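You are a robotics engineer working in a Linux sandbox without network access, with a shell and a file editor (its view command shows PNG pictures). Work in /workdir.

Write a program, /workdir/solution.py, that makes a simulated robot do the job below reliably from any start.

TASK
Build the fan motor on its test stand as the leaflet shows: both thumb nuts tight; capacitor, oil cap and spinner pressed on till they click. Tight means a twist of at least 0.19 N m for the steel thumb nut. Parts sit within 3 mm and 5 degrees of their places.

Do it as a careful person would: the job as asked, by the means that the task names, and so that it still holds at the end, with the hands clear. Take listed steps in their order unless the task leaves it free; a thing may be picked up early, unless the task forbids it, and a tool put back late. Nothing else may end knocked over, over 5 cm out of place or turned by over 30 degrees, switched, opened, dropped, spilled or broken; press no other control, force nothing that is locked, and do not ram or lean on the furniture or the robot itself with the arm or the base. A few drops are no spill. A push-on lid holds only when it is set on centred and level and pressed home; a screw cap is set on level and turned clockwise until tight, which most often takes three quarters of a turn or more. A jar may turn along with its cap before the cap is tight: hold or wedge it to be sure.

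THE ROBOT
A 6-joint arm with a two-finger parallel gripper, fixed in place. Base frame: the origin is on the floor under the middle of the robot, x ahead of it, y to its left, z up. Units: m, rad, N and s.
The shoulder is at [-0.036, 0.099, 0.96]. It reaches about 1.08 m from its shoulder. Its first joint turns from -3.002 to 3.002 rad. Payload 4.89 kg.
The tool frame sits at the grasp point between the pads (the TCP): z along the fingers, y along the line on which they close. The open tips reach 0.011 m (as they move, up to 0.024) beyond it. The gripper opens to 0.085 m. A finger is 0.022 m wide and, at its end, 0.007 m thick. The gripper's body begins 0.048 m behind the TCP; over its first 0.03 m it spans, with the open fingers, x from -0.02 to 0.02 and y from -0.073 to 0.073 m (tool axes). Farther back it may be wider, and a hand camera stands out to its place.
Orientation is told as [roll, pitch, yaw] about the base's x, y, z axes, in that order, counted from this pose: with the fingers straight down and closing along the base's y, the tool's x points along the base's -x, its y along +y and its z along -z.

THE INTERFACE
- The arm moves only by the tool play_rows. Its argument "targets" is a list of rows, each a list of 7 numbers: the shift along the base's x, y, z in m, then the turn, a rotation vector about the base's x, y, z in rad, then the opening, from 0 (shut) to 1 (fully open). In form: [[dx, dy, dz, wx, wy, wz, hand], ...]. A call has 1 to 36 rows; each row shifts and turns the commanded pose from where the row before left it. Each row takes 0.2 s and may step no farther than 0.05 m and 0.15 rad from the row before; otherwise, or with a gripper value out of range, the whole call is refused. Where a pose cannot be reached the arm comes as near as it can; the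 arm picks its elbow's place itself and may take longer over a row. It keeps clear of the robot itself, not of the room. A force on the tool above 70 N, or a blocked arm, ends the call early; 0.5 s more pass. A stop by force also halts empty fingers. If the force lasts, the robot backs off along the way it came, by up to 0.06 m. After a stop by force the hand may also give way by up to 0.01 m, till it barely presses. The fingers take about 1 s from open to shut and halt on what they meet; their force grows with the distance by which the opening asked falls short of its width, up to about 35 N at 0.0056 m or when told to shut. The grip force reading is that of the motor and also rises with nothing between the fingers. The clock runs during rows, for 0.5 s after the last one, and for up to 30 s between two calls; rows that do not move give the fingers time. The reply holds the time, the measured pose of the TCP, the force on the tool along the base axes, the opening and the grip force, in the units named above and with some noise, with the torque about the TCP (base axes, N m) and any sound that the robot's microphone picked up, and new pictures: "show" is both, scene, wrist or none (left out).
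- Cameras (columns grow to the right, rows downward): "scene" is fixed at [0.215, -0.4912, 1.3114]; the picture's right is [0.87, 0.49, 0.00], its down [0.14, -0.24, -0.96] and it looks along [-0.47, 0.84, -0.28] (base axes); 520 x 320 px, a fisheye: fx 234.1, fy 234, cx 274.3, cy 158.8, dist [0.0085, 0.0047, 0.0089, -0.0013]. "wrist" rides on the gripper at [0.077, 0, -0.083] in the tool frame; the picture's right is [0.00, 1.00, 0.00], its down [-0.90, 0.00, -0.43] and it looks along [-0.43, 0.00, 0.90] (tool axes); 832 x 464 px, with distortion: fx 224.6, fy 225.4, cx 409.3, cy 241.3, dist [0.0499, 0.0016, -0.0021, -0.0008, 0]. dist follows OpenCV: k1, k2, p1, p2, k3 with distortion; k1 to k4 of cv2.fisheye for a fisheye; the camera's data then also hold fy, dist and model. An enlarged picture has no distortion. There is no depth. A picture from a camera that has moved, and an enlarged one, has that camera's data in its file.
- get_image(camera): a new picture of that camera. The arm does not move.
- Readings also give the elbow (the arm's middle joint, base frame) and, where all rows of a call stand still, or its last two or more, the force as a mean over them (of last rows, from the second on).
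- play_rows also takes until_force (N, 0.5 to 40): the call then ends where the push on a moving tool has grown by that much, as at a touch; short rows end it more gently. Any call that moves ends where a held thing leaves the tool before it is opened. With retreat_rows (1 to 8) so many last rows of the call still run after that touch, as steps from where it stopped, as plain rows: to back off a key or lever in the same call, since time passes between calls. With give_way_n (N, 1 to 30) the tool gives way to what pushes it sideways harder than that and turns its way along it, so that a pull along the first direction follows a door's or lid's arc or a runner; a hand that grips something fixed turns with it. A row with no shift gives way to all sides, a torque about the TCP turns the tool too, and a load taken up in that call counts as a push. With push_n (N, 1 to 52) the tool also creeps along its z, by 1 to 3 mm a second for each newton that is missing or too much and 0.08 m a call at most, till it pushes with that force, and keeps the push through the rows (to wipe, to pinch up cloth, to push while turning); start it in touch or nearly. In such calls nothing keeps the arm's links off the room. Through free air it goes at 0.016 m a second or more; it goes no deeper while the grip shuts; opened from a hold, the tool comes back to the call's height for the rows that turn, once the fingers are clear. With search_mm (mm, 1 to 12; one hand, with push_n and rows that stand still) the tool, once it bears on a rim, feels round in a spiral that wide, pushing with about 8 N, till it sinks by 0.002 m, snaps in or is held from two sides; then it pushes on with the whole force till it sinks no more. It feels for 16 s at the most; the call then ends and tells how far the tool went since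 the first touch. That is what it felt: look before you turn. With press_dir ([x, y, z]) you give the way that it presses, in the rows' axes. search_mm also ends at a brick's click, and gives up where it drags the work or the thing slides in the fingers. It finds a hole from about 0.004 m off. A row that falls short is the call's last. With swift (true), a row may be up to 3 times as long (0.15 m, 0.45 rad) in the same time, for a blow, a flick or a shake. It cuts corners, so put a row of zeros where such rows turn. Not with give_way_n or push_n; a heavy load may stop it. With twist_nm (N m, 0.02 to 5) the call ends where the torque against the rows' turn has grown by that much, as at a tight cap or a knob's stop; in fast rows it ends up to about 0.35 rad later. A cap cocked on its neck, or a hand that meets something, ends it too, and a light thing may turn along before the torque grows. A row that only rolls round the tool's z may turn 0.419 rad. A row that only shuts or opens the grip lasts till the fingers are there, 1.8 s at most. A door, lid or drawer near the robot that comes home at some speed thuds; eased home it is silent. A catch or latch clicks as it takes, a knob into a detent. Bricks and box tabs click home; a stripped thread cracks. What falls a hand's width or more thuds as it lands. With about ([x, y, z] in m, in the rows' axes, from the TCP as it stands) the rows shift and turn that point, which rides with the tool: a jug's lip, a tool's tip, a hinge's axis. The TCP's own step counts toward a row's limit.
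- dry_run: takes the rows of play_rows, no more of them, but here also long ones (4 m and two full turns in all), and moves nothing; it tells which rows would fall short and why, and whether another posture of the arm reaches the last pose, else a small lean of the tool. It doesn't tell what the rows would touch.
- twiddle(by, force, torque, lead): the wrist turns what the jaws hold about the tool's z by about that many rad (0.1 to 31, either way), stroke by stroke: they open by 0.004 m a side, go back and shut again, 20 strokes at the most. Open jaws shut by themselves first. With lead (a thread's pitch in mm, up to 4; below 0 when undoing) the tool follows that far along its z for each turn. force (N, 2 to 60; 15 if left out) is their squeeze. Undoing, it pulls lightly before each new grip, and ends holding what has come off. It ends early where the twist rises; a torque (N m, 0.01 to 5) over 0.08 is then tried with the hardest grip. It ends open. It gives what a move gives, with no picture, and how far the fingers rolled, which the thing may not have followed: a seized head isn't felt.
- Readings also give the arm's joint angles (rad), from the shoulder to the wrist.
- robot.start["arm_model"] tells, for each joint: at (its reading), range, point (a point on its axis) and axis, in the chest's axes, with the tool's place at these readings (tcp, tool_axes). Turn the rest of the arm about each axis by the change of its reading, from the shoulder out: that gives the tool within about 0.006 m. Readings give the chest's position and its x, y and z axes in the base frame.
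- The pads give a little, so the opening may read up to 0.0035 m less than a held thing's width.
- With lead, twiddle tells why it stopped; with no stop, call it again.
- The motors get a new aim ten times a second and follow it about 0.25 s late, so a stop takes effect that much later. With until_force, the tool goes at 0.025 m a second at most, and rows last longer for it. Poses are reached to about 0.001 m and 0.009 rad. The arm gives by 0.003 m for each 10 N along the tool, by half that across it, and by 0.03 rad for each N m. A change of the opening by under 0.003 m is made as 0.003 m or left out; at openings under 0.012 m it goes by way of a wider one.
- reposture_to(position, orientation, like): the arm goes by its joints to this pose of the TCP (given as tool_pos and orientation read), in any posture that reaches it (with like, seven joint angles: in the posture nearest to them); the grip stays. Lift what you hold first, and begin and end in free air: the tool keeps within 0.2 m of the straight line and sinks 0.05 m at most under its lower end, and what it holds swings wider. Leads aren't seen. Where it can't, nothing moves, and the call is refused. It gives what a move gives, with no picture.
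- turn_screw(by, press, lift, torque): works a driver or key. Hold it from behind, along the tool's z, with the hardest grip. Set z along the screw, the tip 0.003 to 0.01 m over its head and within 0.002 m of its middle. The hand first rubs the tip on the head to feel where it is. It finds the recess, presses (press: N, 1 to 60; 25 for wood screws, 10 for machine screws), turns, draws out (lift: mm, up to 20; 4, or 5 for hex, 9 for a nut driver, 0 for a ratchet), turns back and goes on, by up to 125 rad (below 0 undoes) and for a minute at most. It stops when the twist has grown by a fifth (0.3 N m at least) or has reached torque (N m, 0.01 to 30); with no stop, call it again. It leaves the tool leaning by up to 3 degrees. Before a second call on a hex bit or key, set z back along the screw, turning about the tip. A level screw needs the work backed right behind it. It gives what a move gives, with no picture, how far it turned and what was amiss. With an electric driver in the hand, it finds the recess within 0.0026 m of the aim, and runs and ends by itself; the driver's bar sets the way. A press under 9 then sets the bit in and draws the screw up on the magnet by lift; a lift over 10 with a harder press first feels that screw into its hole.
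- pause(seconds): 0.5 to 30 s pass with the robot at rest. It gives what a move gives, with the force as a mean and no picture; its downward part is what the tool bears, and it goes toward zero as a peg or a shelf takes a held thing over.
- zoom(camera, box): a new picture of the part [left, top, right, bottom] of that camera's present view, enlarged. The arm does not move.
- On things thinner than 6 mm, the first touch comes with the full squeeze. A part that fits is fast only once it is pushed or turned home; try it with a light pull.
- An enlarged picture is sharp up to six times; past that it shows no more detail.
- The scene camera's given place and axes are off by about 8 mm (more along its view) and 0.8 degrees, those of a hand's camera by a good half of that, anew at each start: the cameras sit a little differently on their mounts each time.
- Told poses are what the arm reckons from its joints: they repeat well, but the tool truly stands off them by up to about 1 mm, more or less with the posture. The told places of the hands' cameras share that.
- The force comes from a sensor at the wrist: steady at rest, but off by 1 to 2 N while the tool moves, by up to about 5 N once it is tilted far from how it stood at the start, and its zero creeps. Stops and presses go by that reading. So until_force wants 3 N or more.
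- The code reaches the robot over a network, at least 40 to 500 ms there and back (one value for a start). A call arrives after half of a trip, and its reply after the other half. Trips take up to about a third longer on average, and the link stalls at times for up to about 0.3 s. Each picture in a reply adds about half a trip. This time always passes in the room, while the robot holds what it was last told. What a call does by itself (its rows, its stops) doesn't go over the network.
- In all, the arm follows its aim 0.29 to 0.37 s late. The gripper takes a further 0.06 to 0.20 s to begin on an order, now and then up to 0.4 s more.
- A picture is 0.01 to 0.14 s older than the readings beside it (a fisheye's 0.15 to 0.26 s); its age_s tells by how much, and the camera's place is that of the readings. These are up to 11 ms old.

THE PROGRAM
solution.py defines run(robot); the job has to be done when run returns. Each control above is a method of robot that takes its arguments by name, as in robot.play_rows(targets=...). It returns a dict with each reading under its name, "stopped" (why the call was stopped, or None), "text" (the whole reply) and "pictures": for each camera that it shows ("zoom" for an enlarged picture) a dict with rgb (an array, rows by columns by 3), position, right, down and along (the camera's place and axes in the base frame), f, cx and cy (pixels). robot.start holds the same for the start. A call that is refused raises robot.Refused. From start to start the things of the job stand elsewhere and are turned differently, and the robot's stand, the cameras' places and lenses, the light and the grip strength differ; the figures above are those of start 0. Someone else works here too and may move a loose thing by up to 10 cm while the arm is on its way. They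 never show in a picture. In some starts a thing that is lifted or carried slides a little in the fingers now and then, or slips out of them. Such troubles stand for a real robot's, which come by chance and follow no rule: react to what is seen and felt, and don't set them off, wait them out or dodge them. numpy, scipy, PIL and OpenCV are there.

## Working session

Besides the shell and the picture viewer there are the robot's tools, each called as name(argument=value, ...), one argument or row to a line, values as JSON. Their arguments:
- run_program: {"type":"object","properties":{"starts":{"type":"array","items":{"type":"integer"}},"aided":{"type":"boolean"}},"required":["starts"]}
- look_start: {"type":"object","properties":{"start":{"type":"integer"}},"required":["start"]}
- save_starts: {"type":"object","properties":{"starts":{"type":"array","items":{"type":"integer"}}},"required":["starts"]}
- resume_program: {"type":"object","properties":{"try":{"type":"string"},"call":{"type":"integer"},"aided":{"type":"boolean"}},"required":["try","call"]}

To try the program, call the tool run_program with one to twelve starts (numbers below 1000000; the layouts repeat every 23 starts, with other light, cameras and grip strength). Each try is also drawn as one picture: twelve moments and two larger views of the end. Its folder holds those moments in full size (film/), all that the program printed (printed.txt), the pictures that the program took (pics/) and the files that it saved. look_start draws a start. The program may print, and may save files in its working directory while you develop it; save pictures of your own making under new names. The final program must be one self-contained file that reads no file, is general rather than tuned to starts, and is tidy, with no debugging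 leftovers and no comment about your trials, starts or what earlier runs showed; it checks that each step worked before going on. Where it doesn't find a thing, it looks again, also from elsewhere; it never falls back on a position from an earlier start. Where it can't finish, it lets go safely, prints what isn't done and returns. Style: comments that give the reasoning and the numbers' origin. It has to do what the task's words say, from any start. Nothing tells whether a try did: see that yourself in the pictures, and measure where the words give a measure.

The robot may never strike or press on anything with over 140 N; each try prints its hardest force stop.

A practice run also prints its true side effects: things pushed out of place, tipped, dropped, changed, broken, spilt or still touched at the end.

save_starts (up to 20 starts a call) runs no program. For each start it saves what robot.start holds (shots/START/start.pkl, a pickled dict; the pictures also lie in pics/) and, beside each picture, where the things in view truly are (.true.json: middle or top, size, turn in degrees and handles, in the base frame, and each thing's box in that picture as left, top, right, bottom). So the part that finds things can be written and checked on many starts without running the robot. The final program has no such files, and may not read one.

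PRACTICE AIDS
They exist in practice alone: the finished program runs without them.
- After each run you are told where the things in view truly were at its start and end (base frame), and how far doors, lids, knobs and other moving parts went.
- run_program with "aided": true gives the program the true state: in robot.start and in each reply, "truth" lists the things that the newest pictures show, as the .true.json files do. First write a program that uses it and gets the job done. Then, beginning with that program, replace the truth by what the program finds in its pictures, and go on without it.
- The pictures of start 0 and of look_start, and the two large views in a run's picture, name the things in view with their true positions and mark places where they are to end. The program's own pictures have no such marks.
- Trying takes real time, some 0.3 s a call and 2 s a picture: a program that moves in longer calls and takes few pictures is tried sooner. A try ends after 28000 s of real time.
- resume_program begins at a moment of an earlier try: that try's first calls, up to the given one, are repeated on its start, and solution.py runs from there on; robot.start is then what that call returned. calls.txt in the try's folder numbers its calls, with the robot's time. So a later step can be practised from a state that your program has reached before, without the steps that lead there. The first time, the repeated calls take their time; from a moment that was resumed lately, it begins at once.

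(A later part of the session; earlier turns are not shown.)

```bash
cd /workdir && cat src/00_head.py src/10_geom.py src/20_arm.py src/30_camera.py
```

```text
"""Builds the fan motor on its test stand, in the order of the leaflet."""
import cv2
import numpy as np
from scipy.optimize import least_squares
from scipy.spatial.transform import Rotation

MM = 1e-3
DEG = np.pi / 180
UP = np.array([0.0, 0.0, 1.0])


class Trouble(Exception):
    """A step that cannot be finished."""


# ------------------------------------------------------------------ geometry
# Poses are 4 x 4 matrices. Most functions take stacks of them as well.

def unit(v):
    v = np.asarray(v, float)
    return v / np.maximum(np.linalg.norm(v, axis=-1, keepdims=True), 1e-12)


def dot(a, b):
    return np.sum(a * b, axis=-1)


def angle(a, b):
    return np.arccos(np.clip(dot(unit(a), unit(b)), -1, 1))


def heading(azimuth):
    return np.stack([np.cos(azimuth), np.sin(azimuth), 0 * np.asarray(azimuth)], -1)


def pose(R=None, p=(0, 0, 0)):
    R = np.eye(3) if R is None else np.asarray(R)
    p = np.asarray(p, float)
    T = np.zeros(np.broadcast_shapes(R.shape[:-2], p.shape[:-1]) + (4, 4))
    T[..., :3, :3], T[..., :3, 3], T[..., 3, 3] = R, p, 1
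    return T


def turn(rotvec):
    return Rotation.from_rotvec(rotvec).as_matrix()


def spin(yaw):
    return pose(turn(np.multiply.outer(yaw, UP)))


def shift(x=0.0, y=0.0, z=0.0):
    return pose(p=(x, y, z))


def inv(T):
    return np.linalg.inv(T)


def apply(T, points):
    return points @ np.swapaxes(T[..., :3, :3], -1, -2) + T[..., None, :3, 3]


def at(T, point):
    return T[..., :3, :3] @ np.asarray(point, float) + T[..., :3, 3]


def frame(z, x):
    """The rotation with this z axis whose x axis is nearest to x."""
    z = unit(z)
    y = unit(np.cross(z, x))
    return np.stack(np.broadcast_arrays(np.cross(y, z), y, z), -1)


def swing(a, b):
    """The smallest rotation that takes direction a to direction b."""
    return turn(unit(np.cross(a, b)) * angle(a, b)[..., None])


def rotvec(R):
    return Rotation.from_matrix(R).as_rotvec()


def tool_axes(yaw, lean=0.0, toward=None):
    """Fingers down and the camera looking toward yaw, then leant toward an azimuth."""
    side = heading((yaw if toward is None else toward) - np.pi / 2)
    return turn(side * lean) @ frame(-UP, -heading(yaw))


# ------------------------------------------------------------------- the arm

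FULL_OPENING = 0.0852
CAMERA = np.array([0.077, 0.0, -0.083])    # the hand camera's nominal place on the tool


def tip_reach(opening):
    """How far the finger tips stand beyond the TCP: they swing on 57 mm links."""
    return np.interp(opening, [0.02, 0.038, 0.05, 0.06, 0.073, FULL_OPENING],
                     [0.0244, 0.0231, 0.0213, 0.0192, 0.0156, 0.0111])


class Kinematics:
    """Closed-form inverse kinematics for the elbow-up, wrist-down posture."""

    def __init__(self, start):
        model = start["arm_model"]
        point = np.array(model["point"]) + start["chest position"]
        axis = np.array(model["axis"])
        tcp = np.array(model["tcp"]) + start["chest position"]
        self.base = point[0]
        self.upper, self.fore = (np.linalg.norm(np.cross(point[k + 1] - point[k], axis[1]))
                                 for k in (2, 3))
        self.offset = (tcp - self.base) @ axis[1]
        self.wrist = abs((tcp - point[4]) @ axis[5])
        self.hand = (tcp - point[5]) @ axis[6]
        self.limits = np.array(model["range"])[[0, 1, 3, 4, 5, 6]]

    def solve(self, T):
        """Joint angles, the reach to spare (m), and the hand's, wrist's and elbow's joints."""
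        z = T[..., :3, 2]
        centre = T[..., :3, 3] - self.hand * z
        rel = centre - self.base
        q1 = np.arctan2(rel[..., 1], rel[..., 0]) - np.arcsin(
            np.minimum(self.offset / np.hypot(rel[..., 0], rel[..., 1]), 1))
        out, side = heading(q1), heading(q1 + np.pi / 2)
        back = unit(np.cross(side, z))
        wrist = centre + self.wrist * back
        r, h = dot(wrist - self.base, out), wrist[..., 2] - self.base[2]
        a, b = self.upper, self.fore
        q3 = np.arccos(np.clip((r * r + h * h - a * a - b * b) / (2 * a * b), -1, 1))
        q2 = np.arctan2(r, h) - np.arctan2(b * np.sin(q3), a + b * np.cos(q3))
        q4 = q2 + q3 + np.arctan2(-back[..., 2], -dot(back, out))
        q6 = np.arctan2(dot(T[..., :3, 0], np.cross(z, back)), dot(T[..., :3, 0], back))
        elbow = self.base + a * (np.sin(q2)[..., None] * out + np.cos(q2)[..., None] * UP)
        joints = np.stack([q1, q2, q3, q4, angle(side, z), q6], -1)
        return joints, a + b - np.hypot(r, h), (centre, wrist, wrist - self.offset * side, elbow)

    def reaches(self, T, spare=0.004):
        joints, left, _ = self.solve(T)
        inside = (joints > self.limits[:, 0] + 0.06) & (joints < self.limits[:, 1] - 0.12)
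        return inside.all(-1) & (left > spare) & (np.sin(joints[..., 4]) > 0.4)

    def with_roll(self, p, z, roll):
        """The tool pose at p that points along z with the last joint at this angle."""
        T = pose(frame(z, np.array([1.0, 0.0, 0.0])), p)
        return T @ spin(roll - self.solve(T)[0][..., 5])

    def drawn_in(self, T, spare=0.006):
        """The same pose, moved toward the shoulder as far as it is out of reach."""
        T = T.copy()
        for _ in range(4):
            lack = np.maximum(spare - self.solve(T)[1], 0)
            T[..., :3, 3] -= 1.1 * lack[..., None] * unit((T[..., :3, 3] - self.base) * [1, 1, 0])
        return T

    def between(self, A, B, step=0.04, swivel=0.12):
        """Poses from A to B; the last joint runs evenly, so it never crosses its stop."""
        roll_a, roll_b = self.solve(A)[0][5], self.solve(B)[0][5]
        sweep = np.hypot(angle(A[:3, 2], B[:3, 2]), roll_b - roll_a)
        span = np.linalg.norm(B[:3, 3] - A[:3, 3])
        count = int(np.ceil(max(span / step, (sweep + 1.6 * span) / swivel, 1e-6)))
        k = np.arange(1, count + 1)[:, None] / count
        path = self.with_roll(A[:3, 3] * (1 - k) + B[:3, 3] * k, A[:3, 2] * (1 - k) + B[:3, 2] * k,
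                              roll_a + k[:, 0] * (roll_b - roll_a))
        path[:-1] = self.drawn_in(path[:-1], min(0.006, self.solve(A)[1], self.solve(B)[1]))
        return path

    def azimuth(self, point):
        rel = np.asarray(point)[..., :2] - self.base[:2]
        return np.arctan2(rel[..., 1], rel[..., 0])


class Arm:
    """Moves the tool. Every move starts from the measured pose, so errors never add up."""

    def __init__(self, robot):
        self.robot = robot
        self.kin = Kinematics(robot.start)
        self.reading = robot.start
        self.opening = FULL_OPENING

    @property
    def tool(self):
        turned = Rotation.from_euler("xyz", self.reading["orientation"]).as_matrix()
        return pose(turned @ np.diag([-1.0, 1.0, -1.0]), self.reading["tool_pos"])

    @property
    def width(self):
        return self.reading["width"]

    def row(self, step=(0, 0, 0), swivel=(0, 0, 0)):
        return [*map(float, step), *map(float, swivel), float(min(self.opening / FULL_OPENING, 1))]

    def rows(self, path):
        rows, last = [], self.tool
        for T in path:
            step, swivel = T[:3, 3] - last[:3, 3], rotvec(T[:3, :3] @ last[:3, :3].T)
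            count = 1 + int(max(np.linalg.norm(step) / 0.049, np.linalg.norm(swivel) / 0.148))
            rows += [self.row(step / count, swivel / count)] * count
            last = T
        return rows

    def play(self, rows, **options):
        """Plays rows; tells whether they ran to their end."""
        for k in range(0, len(rows), 36):
            self.reading = self.robot.play_rows(targets=rows[k:k + 36], **options)
            if self.reading["stopped"]:
                return False
        return True

    def follow(self, *stations, step=0.04, **options):
        path, last = [], self.tool
        for T in stations:
            path += list(self.kin.between(last, T, step))
            last = T
        return self.play(self.rows(path) + [self.row()], **options)

    def grip(self, opening):
        self.opening = opening
        self.play([self.row()] * 2)


# ---------------------------------------------------------------- the camera

class View:
    """One enlarged picture: a pinhole camera without distortion."""

    def __init__(self, picture, tool, mount_error):
        self.rgb = picture["rgb"]
        self.f = picture["f"]
        self.centre = np.array([picture["cx"], picture["cy"]])
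        self.size = np.array(self.rgb.shape[1::-1])
        axes = np.array([picture["right"], picture["down"], picture["along"]]).T
        self.told = pose(turn(rotvec(axes)), picture["position"])
        self.pose = self.told @ mount_error
        self.tool = tool
        self._tone = None

    @property
    def eye(self):
        return self.pose[:3, 3]

    @property
    def tone(self):
        """The smoothed picture on a near-logarithmic scale: edges count alike in shade and light."""
        if self._tone is None:
            smooth = cv2.GaussianBlur(self.rgb.astype(np.float32), (0, 0), 0.9)
            self._tone = np.log(smooth + 40)
        return self._tone

    def project(self, points):
        q = (points - self.eye) @ self.pose[:3, :3]
        return q[..., :2] / np.maximum(q[..., 2:], 1e-3) * self.f + self.centre

    def shows(self, pixels, margin=2):
        return ((pixels > margin) & (pixels < self.size - 1 - margin)).all(-1)

    def ray(self, pixels):
        flat = (np.asarray(pixels, float) - self.centre) / self.f
        return unit(np.concatenate([flat, np.ones_like(flat[..., :1])], -1) @ self.pose[:3, :3].T)

    def on_level(self, pixels, z):
        ray = self.ray(pixels)
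        return self.eye + ray * ((z - self.eye[2]) / ray[..., 2])[..., None]

    def scale(self, point):
        """Pixels per metre at a point."""
        return self.f / ((point - self.eye) @ self.pose[:3, 2])

    def from_above(self, image, grid, z, border=0):
        """An image of this view laid out on a grid at height z."""
        lens = np.array([[self.f, 0, self.centre[0]], [0, self.f, self.centre[1]], [0, 0, 1]])
        plane = np.diag([grid.cell, grid.cell, 0.0])
        plane[:, 2] = np.r_[grid.origin, z] - self.eye
        return cv2.warpPerspective(image, lens @ self.pose[:3, :3].T @ plane, grid.shape[::-1],
                                   flags=cv2.INTER_LINEAR | cv2.WARP_INVERSE_MAP,
                                   borderValue=(border,) * 4)

    def footprint(self, z):
        return self.on_level(np.array([[0, 0], [1, 0], [1, 1], [0, 1]]) * self.size, z)[:, :2]


class Grid:
    """Square cells over a level rectangle; rows run along y."""

    def __init__(self, low, high, cell):
        self.origin, self.cell = np.array(low[:2], float), cell
        self.shape = tuple(int(n) for n in np.ceil((np.array(high[:2]) - self.origin) / cell)[::-1])

    def cells(self, points):
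        return (np.asarray(points)[..., :2] - self.origin) / self.cell

    def points(self, cells, z):
        flat = self.origin + np.asarray(cells) * self.cell
        return np.concatenate([flat, np.full_like(flat[..., :1], z)], -1)

    def read(self, image, points):
        cells = np.clip(np.rint(self.cells(points)).astype(int), 0, np.array(self.shape[::-1]) - 1)
        return image[cells[..., 1], cells[..., 0]]


def sample(image, pixels):
    """Bilinear samples at an (m, n, 2) array of pixels."""
    return cv2.remap(image, pixels.astype(np.float32), None, cv2.INTER_LINEAR,
                     borderMode=cv2.BORDER_REPLICATE)


def peak_offset(before, peak, after):
    return 0.5 * (before - after) / np.minimum(before - 2 * peak + after, -1e-9)


def match_bench(views, z, radius):
    """Pairs of pixels that show the same mark on the bench top, found in views laid flat."""
    half, cell = 13, 0.6 * MM
    reach = int(radius / cell)
    flats = []
    for view in views:
        middle = view.on_level(view.size / 2, z)
        grid = Grid(np.round(middle / cell) * cell - 450 * cell, middle + 450 * cell, cell)
        grey = view.from_above(view.tone.mean(2), grid, z)
        valid = cv2.erode(np.uint8(grey > 3.6), np.ones((2 * half + 15,) * 2), borderValue=0)
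        grey = cv2.GaussianBlur(grey, (0, 0), 0.8) - cv2.GaussianBlur(grey, (0, 0), 4)
        # Clipping keeps the bold edges of the parts from outweighing the wood's faint marks.
        grey = np.clip(grey, -0.04, 0.04)
        corners = cv2.goodFeaturesToTrack(grey, 260, 0.001, 16, mask=valid, blockSize=9)
        flats.append((grid, np.pad(grey, half + reach), valid,
                      np.zeros((0, 2), int) if corners is None else corners[:, 0].astype(int)))
    pairs = []
    for i, (grid, grey, _, corners) in enumerate(flats):
        for j, (other_grid, other, valid, _) in enumerate(flats[:i]):
            points = grid.points(corners, z)
            shared = other_grid.read(valid, points) > 0
            found = []
            for (x, y), point in list(zip(corners[shared] + reach, points[shared]))[:70]:
                u, v = np.rint(other_grid.cells(point)).astype(int)
                size = 2 * half + 1
                fit = cv2.matchTemplate(other[v:v + size + 2 * reach, u:u + size + 2 * reach],
                                        grey[y:y + size, x:x + size], cv2.TM_CCOEFF_NORMED)
                _, best, _, (a, b) = cv2.minMaxLoc(fit)
                if best > 0.72 and 0 < min(a, b) and max(a, b) < 2 * reach:
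                    fine = [peak_offset(*fit[b, a - 1:a + 2]), peak_offset(*fit[b - 1:b + 2, a])]
                    found.append((point, other_grid.points(np.add([u + a, v + b], fine) - reach, z)))
            if len(found) >= 4:
                here, there = np.array(found).transpose(1, 0, 2)
                pairs.append((i, j, views[i].project(here), views[j].project(there)))
    return pairs


def calibrate(views, z):
    """Finds how the camera really sits on the hand, and the bench's height.

    Marks on the bench top must fall together from all views. Each view may also be off
    a little by itself, since the arm's own reckoning varies with its posture.
    """
    x = np.zeros(7 + 6 * len(views))
    x[6] = z
    slack = np.r_[[8 * MM] * 3, [0.015] * 3, 0.05, ([0.15 * MM] * 3 + [0.0004] * 3) * len(views)]

    def small_move(v):
        return pose(turn(v[3:6]), v[:3])

    def landing(k, pixels):
        view = views[k]
        points, ray = view.on_level(pixels, x[6]), view.ray(pixels)
        slope = ray[:, :2] / ray[:, 2:]
        axes = view.pose[:3, :3].T
        moves = np.concatenate([np.broadcast_to(axes, (len(ray), 3, 3)),
                                np.cross(axes, (points - view.eye)[:, None])], 1)
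        J = np.zeros((len(ray), 2, len(x)))
        J[..., :6] = np.swapaxes(moves[..., :2] - moves[..., 2:] * slope[:, None], 1, 2)
        J[..., 6], J[..., 7 + 6 * k:13 + 6 * k] = slope, J[..., :6]
        return points[:, :2], J

    for radius, tolerances in ((24, (8, 5, 3, 2, 1.5, 1)), (3, (0.7, 0.4, 0.25, 0.2))):
        pairs = match_bench(views, x[6], radius * MM)
        if len(pairs) < 10:
            raise Trouble("the bench top shows too few marks to calibrate the camera")
        for tolerance in tolerances:
            H, g = np.diag(slack ** -2.0), -(x - z * (np.arange(len(x)) == 6)) / slack ** 2
            for i, j, here, there in pairs:
                (a, Ja), (b, Jb) = landing(i, here), landing(j, there)
                miss = np.linalg.norm(a - b, axis=1) / (tolerance * MM)
                w = np.repeat(1 / (1 + miss ** 2) ** 2, 2) / (1.5 * tolerance * MM) ** 2
                J = (Ja - Jb).reshape(-1, len(x))
                H += (J.T * w) @ J
                g += (J.T * w) @ (b - a).ravel()
            x += np.linalg.solve(H, g)
            for k, view in enumerate(views):
                view.pose = view.told @ small_move(x) @ small_move(x[7 + 6 * k:])
    return small_move(x), x[6]
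```

```bash
cd /workdir && cat src/40_shape.py src/50_parts.py
```

```text
# -------------------------------------------------------------------- shapes

def circle(r, z, x=0.0, count=48):
    return np.array([x, 0, z]) + r * heading(np.arange(count + 1) * 2 * np.pi / count)


def octagon(length, width, chamfer=0.0):
    a, b = length / 2, width / 2
    half = [(a, chamfer - b), (a, b - chamfer), (a - chamfer, b), (chamfer - a, b)]
    half = np.array(half if chamfer else half[:2])
    return np.vstack([half, -half])


def beads(line, spacing, least=1):
    """Evenly spaced points along a polyline, and the stretch of line that each stands for."""
    run = np.r_[0, np.cumsum(np.linalg.norm(np.diff(line, axis=0), axis=1))]
    marks = np.linspace(0, run[-1], 2 * max(int(np.ceil(run[-1] / spacing)), least) + 1)
    points = np.stack([np.interp(marks, run, line[:, k]) for k in range(3)], -1)
    return points[1::2], np.diff(points[::2], axis=0)


class Shape:
    """A thing as upright tubes (x, y, radius, low, high), convex blocks (outline, low, high),
    a dome (radius, low, high) and further lines that show on it; given in mm, kept in m."""

    def __init__(self, tubes=(), blocks=(), dome=None, lines=(), sheets=()):
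        self.tubes = np.reshape(tubes, (-1, 5)) * MM
        self.blocks = [(outline * MM, low * MM, high * MM) for outline, low, high in blocks]
        self.dome = None if dome is None else np.array(dome) * MM
        self.sheets = [sheet * MM for sheet in sheets]
        lines = [line * MM for line in lines] + self.sheets
        for x, y, r, low, high in self.tubes:
            lines += [circle(r, z) + [x, y, 0] for z in ((low,) if dome else (low, high))]
        for outline, low, high in self.blocks:
            for a, b in zip(outline, np.roll(outline, -1, 0)):
                corners = np.array([[*a, low], [*b, low], [*b, high], [*a, high]])
                lines += [corners[:2], corners[1:3], corners[2:]]
        self.skin = self.cover(2 * MM)
        low, high = self.skin.min(0), self.skin.max(0)
        self.height, self.middle = high[2], (low + high) / 2
        self.radius = np.linalg.norm(self.skin - self.middle, axis=1).max()
        self.spacing = np.clip(self.radius / 9, 1.2 * MM, 4 * MM)
        marks = [beads(line, self.spacing, min(len(line) // 3, 16)) for line in lines]
        self.points, self.along = map(np.vstack, zip(*marks))

    def cover(self, spacing):
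        """Points all over the surface."""
        def hull(rim, low, high):
            rings = [rim * [1, 1, 0] + z * UP for z in
                     np.linspace(low, high, int((high - low) / spacing) + 2)]
            return [beads(ring, spacing)[0] for ring in rings] + lid(rings[0]) + lid(rings[-1])

        def lid(rim):
            middle = rim[:-1].mean(0)
            count = int(np.linalg.norm(rim - middle, axis=1).max() / spacing) + 1
            return [beads(middle + (rim - middle) * k / count, spacing)[0]
                    for k in range(1, count + 1)]

        points = [ring for sheet in self.sheets for ring in lid(sheet)]
        for x, y, r, low, high in self.tubes:
            points += hull(circle(r, 0) + [x, y, 0], low, high)
        for outline, low, high in self.blocks:
            points += hull(np.pad(np.vstack([outline, outline[:1]]), ((0, 0), (0, 1))), low, high)
        if self.dome is not None:
            r, low, high = self.dome
            points += [beads(circle(r * np.cos(a), low + (high - low) * np.sin(a)), spacing)[0]
                       for a in np.linspace(0.2, 1.5, 7)]
        return np.vstack(points)

    def edges(self, eye):
        """Points and stretches of the edges seen from an eye; hidden ones have no length."""
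        eye = eye[..., None, :]
        lead = eye.shape[:-2]
        points, along = [self.points], [self.along]
        for x, y, r, low, high in self.tubes:
            up, stretch = beads(np.array([[x, y, low], [x, y, high]]), self.spacing)
            dx, dy = eye[..., 0] - x, eye[..., 1] - y
            graze = np.arccos(np.minimum(r / np.hypot(dx, dy), 1))
            points += [up + r * heading(np.arctan2(dy, dx) + side * graze) for side in (-1, 1)]
            along += [stretch] * 2
        if self.dome is not None:
            r, low, high = self.dome
            size = np.array([r, r, high - low])
            sight = (eye - low * UP) / size
            far = np.linalg.norm(sight, axis=-1, keepdims=True)
            axes = np.swapaxes(frame(sight[..., 0, :], np.array([0.6, 0.8, 0.01])), -1, -2)
            rim, stretch = (v @ axes * np.sqrt(1 - far ** -2) for v in beads(circle(1, 0), 0.13))
            rim = rim + sight / far ** 2
            points.append(rim * size + low * UP)
            along.append(stretch * size * (rim[..., 2:] > 0))
        points, along = (np.concatenate([np.broadcast_to(p, lead + p.shape[-2:]) for p in part], -2)
                         for part in (points, along))
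        return points, along * ~self.hides(points, eye)[..., None]

    def hides(self, points, eye, skin=0.15 * MM):
        """Whether the line from each point to the eye runs through the shape."""
        x, y, z = np.moveaxis(points, -1, 0)
        dx, dy, dz = np.moveaxis(eye - points, -1, 0) + 1e-9
        hidden = np.zeros(dx.shape, bool)

        def crosses(low, high, enter, leave):
            a, b = (low + skin - z) / dz, (high - skin - z) / dz
            return (np.maximum(np.maximum(np.minimum(a, b), enter), 0)
                    < np.minimum(np.minimum(np.maximum(a, b), leave), 1))

        for cx, cy, r, low, high in self.tubes:
            a, b = dx * dx + dy * dy, (x - cx) * dx + (y - cy) * dy
            half = np.sqrt(np.maximum(b * b - a * ((x - cx) ** 2 + (y - cy) ** 2 - (r - skin) ** 2), 0))
            hidden |= crosses(low, high, (-b - half) / a, (-b + half) / a)
        for outline, low, high in self.blocks:
            enter, leave = 0.0, 1.0
            for corner, (ey, ex) in zip(outline, unit(np.roll(outline, -1, 0) - outline) * [-1, 1]):
                rate = dx * ex + dy * ey
                t = ((corner[0] - x) * ex + (corner[1] - y) * ey - skin) / rate
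                enter = np.maximum(enter, np.where(rate < 0, t, 0))
                leave = np.minimum(leave, np.where(rate > 0, t, 1))
            hidden |= crosses(low, high, enter, leave)
        return hidden


def outline_in(view, shape, T):
    """A shape's edges in a view: points, their pixels, the edges' normals and lengths in pixels."""
    points, along = shape.edges(at(inv(T), view.eye))
    pixels = view.project(apply(T, points))
    run = (view.project(apply(T, points + 0.01 * along)) - pixels) * 100
    length = np.linalg.norm(run, axis=-1) * view.shows(pixels)
    return apply(T, points), pixels, unit(run[..., ::-1] * [-1, 1]), length


def nearest_edge(view, pixels, normals, reach):
    """Along each normal: how many pixels off the likeliest edge lies, and how clear it is (0..1)."""
    offsets = np.arange(-reach - 2, reach + 3.0)
    line = pixels[:, None] + offsets[:, None] * normals[:, None]
    left, middle, right = (sample(view.tone, line + k * normals[:, None, ::-1] * [-1, 1])
                           for k in (-2, 0, 2))
    tone = (left + middle + right) / 3
    across = np.linalg.norm(tone[:, 3:-1] - tone[:, 1:-3], axis=2)
    along = np.linalg.norm((right - left)[:, 2:-2], axis=2) / 2
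    # Grain makes steps of up to 0.025; an edge more than some 25 degrees askew is another one.
    clear = np.clip((across - 0.025) / 0.1, 0, 1) * np.clip(2.5 - 4 * along / (across + 1e-6), 0, 1)
    # The edge's place is read on the plain scale; the logarithm would draw it to the dark side.
    slope = np.linalg.norm(np.exp(tone[:, 2:]) - np.exp(tone[:, :-2]), axis=2)
    clear *= (slope[:, 1:-1] >= slope[:, :-2]) & (slope[:, 1:-1] > slope[:, 2:])
    best = (clear * np.exp(-(offsets[2:-2] / reach) ** 2)).argmax(1)
    rows = np.arange(len(best))
    fine = peak_offset(*(slope[rows, best + k] for k in range(3)))
    return best - reach + np.clip(fine, -0.5, 0.5), clear[rows, best]


def fit_edges(shape, T, views, reach=3 * MM, stiffness=None, screens=(), rounds=7):
    """Draws a pose onto the edges in the views; returns it with the edges' support.

    stiffness holds the pose to its start: one over the expected error, for three shifts and
    three turns in the base frame. screens are (shape, pose) pairs that may hide it.
    The support is the share of its edges that the views bear out.
    """
    hold = np.diag([1 / 0.03] * 3 + [1 / 0.5] * 3) if stiffness is None else stiffness
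    hold = hold.T @ hold
    moved = np.zeros(6)
    for band in np.r_[np.geomspace(reach, 0.5 * MM, rounds - 1), 0.5 * MM]:
        centre = at(T, shape.middle)
        terms, found, total = [], 0.0, 1e-9
        for view in views:
            points, pixels, normals, length = outline_in(view, shape, T)
            for screen, S in screens:
                length = length * ~screen.hides(apply(inv(S), points), at(inv(S), view.eye))
            points, pixels, normals, length = (v[length > 0.3] for v in (points, pixels, normals, length))
            if len(points) < 8:
                continue
            scale = view.scale(centre)
            width = max(band * scale, 2.0)
            off, clear = nearest_edge(view, pixels, normals, int(np.ceil(width)))
            flat = (pixels - view.centre) / view.f
            pull = np.c_[normals, -dot(normals, flat)] @ view.pose[:3, :3].T * view.scale(points)[:, None]
            terms.append((np.c_[pull, np.cross(points - centre, pull)], off, clear * length, width, scale))
            found += np.sum(length / scale * clear * np.exp(-(off / (0.6 * width)) ** 2))
            total += np.sum(length / scale)
        step = np.zeros(6)
        for _ in range(4):
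            H, g = hold.copy(), -hold @ moved
            for J, off, weight, width, scale in terms:
                # Each edge point counts as good to 0.5 mm for each millimetre of its length.
                w = weight / (1 + ((off - J @ step) / (0.35 * width)) ** 2) / scale ** 3 / (0.5 * MM) ** 2 / MM
                H += (J.T * w) @ J
                g += (J.T * w) @ off
            step = np.linalg.solve(H, g)
        moved += step
        T = pose(turn(step[3:]), centre + step[:3]) @ shift(*-centre) @ T
    return T, found / total


def edge_responses(view, centre, cell, half):
    """Around a point, at one pixel to the cell: how clearly an edge runs each of eight ways."""
    k = 1 / (cell * view.scale(centre))
    corner = view.project(centre) - half / k
    tone = cv2.GaussianBlur(view.tone, (0, 0), 0.4 / k) if k < 0.7 else view.tone
    tone = cv2.warpAffine(tone, k * np.c_[np.eye(2), -corner], (2 * half + 1,) * 2,
                          borderMode=cv2.BORDER_REPLICATE)
    gx, gy = (cv2.Sobel(tone, cv2.CV_32F, *d) / 4 for d in ((1, 0), (0, 1)))
    xx, xy, yy = dot(gx, gx), dot(gx, gy), dot(gy, gy)
    clear = np.clip((np.sqrt(xx + yy) - 0.04) / 0.14, 0, 1)
    maps = []
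    for c, s, _ in heading(np.arange(8) * np.pi / 8):
        share = (c * c * xx + 2 * c * s * xy + s * s * yy) / (xx + yy + 1e-9)
        found = np.float32(clear * share ** 6)
        maps.append(0.4 * found + 0.6 * cv2.dilate(found, np.ones((3, 3))))
    return np.uint8(255 * np.array(maps)), corner, k


def scan(shape, turns, core, centre, span, views, keep=4):
    """Tries a shape in all these turns, with its core anywhere within span of a centre."""
    cell = np.clip(shape.radius / 18, 0.8 * MM, 3 * MM)
    steps = int(np.ceil(span / cell))
    offsets = cell * np.mgrid[(slice(-steps, steps + 1),) * 3].reshape(3, -1).T
    offsets = offsets[np.linalg.norm(offsets, axis=1) <= 1.05 * steps * cell]
    poses = pose(turns, centre - turns @ core)
    scores = np.zeros((len(poses), len(offsets)), np.float32)
    reach = steps + 2
    for view in views:
        half = int(1.3 * (shape.radius + np.linalg.norm(core - shape.middle)) / cell) + reach
        maps, corner, k = edge_responses(view, centre, cell, half)
        patches = np.lib.stride_tricks.sliding_window_view(maps, (2 * reach + 1,) * 2, (1, 2))
        moves = (view.project(centre + offsets) - view.project(centre)) * k
        du, dv = np.clip(np.rint(moves).astype(int) + reach, 0, 2 * reach).T
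        for first in range(0, len(poses), 200):
            _, pixels, normals, length = outline_in(view, shape, poses[first:first + 200])
            # Each outline is thinned to 64 points, evenly by length.
            run = np.cumsum(length, axis=1)
            picks = (run[:, None] < run[:, -1:, None] * (np.arange(64)[:, None] + 0.5) / 64).sum(2)
            pixels, normals = (np.take_along_axis(v, picks[..., None], 1) for v in (pixels, normals))
            way = np.rint(np.arctan2(normals[..., 1], normals[..., 0]) * 8 / np.pi).astype(int) % 8
            u, v = np.clip(np.rint((pixels - corner) * k).astype(int) - reach, 0, 2 * (half - reach)).T
            share = patches[way, v.T, u.T].sum(1, dtype=np.uint16)[:, dv, du] / (64 * 255)
            scores[first:first + 200] += (share - 0.25) * np.sqrt(run[:, -1:] * k)
    place, best = scores.argmax(1), scores.max(1)
    poses[:, :3, 3] += offsets[place]
    probes = apply(poses, shape.middle + shape.radius * np.array([[0, 0, 0], [1, 0, 0], [0, 0, 1]]))
    chosen = []
    while len(chosen) < keep and np.isfinite(best).any():
        chosen.append(best.argmax())
        best[np.linalg.norm(probes - probes[chosen[-1]], axis=2).max(1) < 0.4 * shape.radius] = -np.inf
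    return poses[chosen]


# ----------------------------------------------------------------- the parts
# Sizes in mm, measured on the parts themselves. Each part's origin is the middle of its foot
# as it sits in the motor, and brackets and stator have their holes on the x axis.

STUDS = (-36, 36)
SOCKET = (64, -40)


class Kind:
    """A kind of part.

    colour, patch: it shows a patch of this colour and radius (mm) around its core.
    clear: the share of its edges that shows at least when it is in plain view.
    folds: it looks the same after a turn about z by 2 pi / folds (0: by any turn).
    reversible: it may go in either way up. fixed: it stands flat on the bench.
    vague: by how many degrees the pictures may mislead about its tilt.
    """

    def __init__(self, name, shape, colour, patch, clear, folds=0, reversible=False, fixed=False,
                 core=None, vague=2.5):
        self.name, self.shape, self.colour = name, shape, colour
        self.patch, self.clear, self.vague = patch * MM, clear, vague * DEG
        self.folds, self.reversible, self.fixed = folds, reversible, fixed
        self.core = shape.middle if core is None else core * MM * UP
        # Ranges of tilt, in lots; the likelier lots are searched first.
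        if fixed:
            lots = [[(0, 0)]]
        elif folds:
            lots = [[(0, 20)], [(20, 60)], [(60, 100)]] + [[(100, 180)]] * (not reversible)
        else:
            lots = [[(0, 0), (0, 180)]]
        self.tilts = [np.array(lot) * DEG for lot in lots]

    def turns(self, least, most):
        """Rotations that cover all tilts between two angles, finely enough for a scan."""
        fine = np.clip(6 * MM / self.shape.radius, 4 * DEG, 15 * DEG)
        step = 1.8 * fine if self.folds else fine
        most = min(most, 90 * DEG) if self.reversible else most
        axes = [np.cos(tilt) * UP + np.sin(tilt) * heading(azimuth)
                for tilt in np.linspace(least, most, int(np.ceil((most - least) / step)) + 1)
                for azimuth in np.linspace(0, 2 * np.pi, int(2 * np.pi * np.sin(tilt) / step) + 1, False)]
        tilts = swing(UP, np.array(axes) + [1e-6, 0, 0])
        yaws = np.arange(0, 2 * np.pi / self.folds, fine) if self.folds else np.zeros(1)
        return (tilts[:, None] @ spin(yaws)[:, :3, :3]).reshape(-1, 3, 3)


def ring(radius, height, bore):
    return Shape([(0, 0, radius, 0, height)], lines=[circle(bore, 0), circle(bore, height)])


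def bracket(plate, posts):
    """A plate 6 thick with a bearing seat on top and a post round each hole."""
    seat = plate + 12
    return Shape([(x, 0, 7, *posts) for x in STUDS] + [(0, 0, 12, plate + 6, seat)],
                 [(octagon(88, 36), plate, plate + 6)],
                 lines=[circle(3.45, z, x) for x in STUDS for z in (0, max(posts[1], plate + 6))]
                 + [circle(8.05, seat), circle(4.7, plate)])


def blade(quarter):
    edge = np.array([(13, 5.6, 5.3), (30, 20.4, 5.7), (47, 34.4, 6.8), (59, 37.2, 7.3),
                     (69.3, 27.6, 4.7), (74.2, 15, 2.5)])
    rim = np.vstack([edge[:1], edge * [1, -1, -1], [(76, 0, 0)], edge[::-1]]) + 10.5 * UP
    return apply(spin(quarter * np.pi / 2), rim)


STAND = Kind("test stand", Shape(
    [(x, 0, 2.9, 13, 103.5) for x in STUDS] + [(*SOCKET, 16.5, 13, 23.8)],
    [(octagon(169.6, 120), 0, 13)], lines=[circle(13.2, 23.8) + [*SOCKET, 0]]),
    "slate", 60, 0.58, folds=1, fixed=True, core=4)
# The two boards that the parts are laid out on, with their pegs, rails, posts and block.
BOARDS = (
    Kind("stator board", Shape(
        [(x, -100, 2.5, 9, 17) for x in (-90, -30, 30, 90)] + [(x, -35, 7, 9, 15) for x in (-90, -30)],
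        [(octagon(240, 249.6), 0, 9)] + [(octagon(8, 50) + (x, -35), 9, 16) for x in (38, 82)]),
        "pine", 90, 0.4, folds=1, fixed=True, core=2),
    Kind("rotor board", Shape(
        [(-90, 0.5, 3, 9, 17), (40, 55.5, 2.7, 9, 19.5)],
        [(octagon(249.6, 269), 0, 9), (octagon(50, 50) + (-90, 76), 9, 30.5)],
        lines=[circle(6.5, 30.5) + (-90, 76, 0)]), "pine", 90, 0.4, folds=1, fixed=True, core=2))
CAPACITOR = Kind("capacitor", Shape(
    [(0, 0, 12.9, 0, 40)], lines=[circle(12.9, 21.8), circle(12.9, 32.1)]), "blue", 20, 0.58)
MOUNT = Kind("rubber mount", ring(9, 14, 3.4), "grey", 9, 0.7, reversible=True)
REAR = Kind("red bracket", bracket(0, (6, 24)), "red", 30, 0.65, folds=2, core=8)
BEARING = Kind("bearing", ring(7.8, 14, 4.1), "bronze", 8, 0.7, reversible=True)
FELT = Kind("felt ring", ring(14, 7, 8.1), "white", 14, 0.8, reversible=True)
STATOR = Kind("stator", Shape(
    [(0, 0, 27.7, 0.5, 7), (0, 0, 27.7, 25, 31.5)], [(octagon(86, 58, 15), 7, 25)],
    lines=[circle(3.45, z, x) for x in STUDS for z in (7, 25)] + [circle(21.3, z) for z in (0.5, 31.5)]),
    "copper", 34, 0.55, folds=2, reversible=True, core=20)
ROTOR = Kind("rotor", Shape(
    [(0, 0, 3.6, 0, 19), (0, 0, 18.6, 19, 43), (0, 0, 3.8, 43, 81), (0, 0, 2.7, 81, 120)]),
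    "grey", 22, 0.47, core=33)
SPACER = Kind("spacer", ring(7.1, 11, 4.2), "yellow", 8, 0.7, reversible=True)
FRONT = Kind("silver bracket", bracket(15, (0, 15)), "grey", 30, 0.62, folds=2, core=16)
NUT = Kind("thumb nut", Shape(
    [(0, 0, 7, 0, 8), (0, 0, 12.5, 8, 19)], lines=[circle(3.2, 0), circle(3.2, 19)]),
    "grey", 12, 0.68, core=13)
CAP = Kind("oil cap", Shape(
    [(0, 0, 17.15, 0, 17)], lines=[circle(4.8, 17), circle(14.5, 0)]), "grey", 17, 0.75)
FAN = Kind("fan blade", Shape(
    [(0, 0, 15, 0, 28)], lines=[circle(3, 0), circle(3, 28)], sheets=[blade(k) for k in range(4)]),
    "teal", 65, 0.62, folds=4, core=5)
SPINNER = Kind("spinner", Shape(
    [(0, 0, 11, 0, 11.5)], dome=(11, 11.5, 20.3), lines=[circle(3, 0)]), "white", 11, 0.62,
    vague=22)

# The kit in the order of search: bold and plain things first, so that they cannot be taken for others.
KIT = ((FAN, 1), (REAR, 1), (CAPACITOR, 1), (SPACER, 1), (FELT, 2), (STATOR, 1), (FRONT, 1),
       (CAP, 1), (ROTOR, 1), (NUT, 2), (MOUNT, 2), (SPINNER, 1), (BEARING, 2))
```

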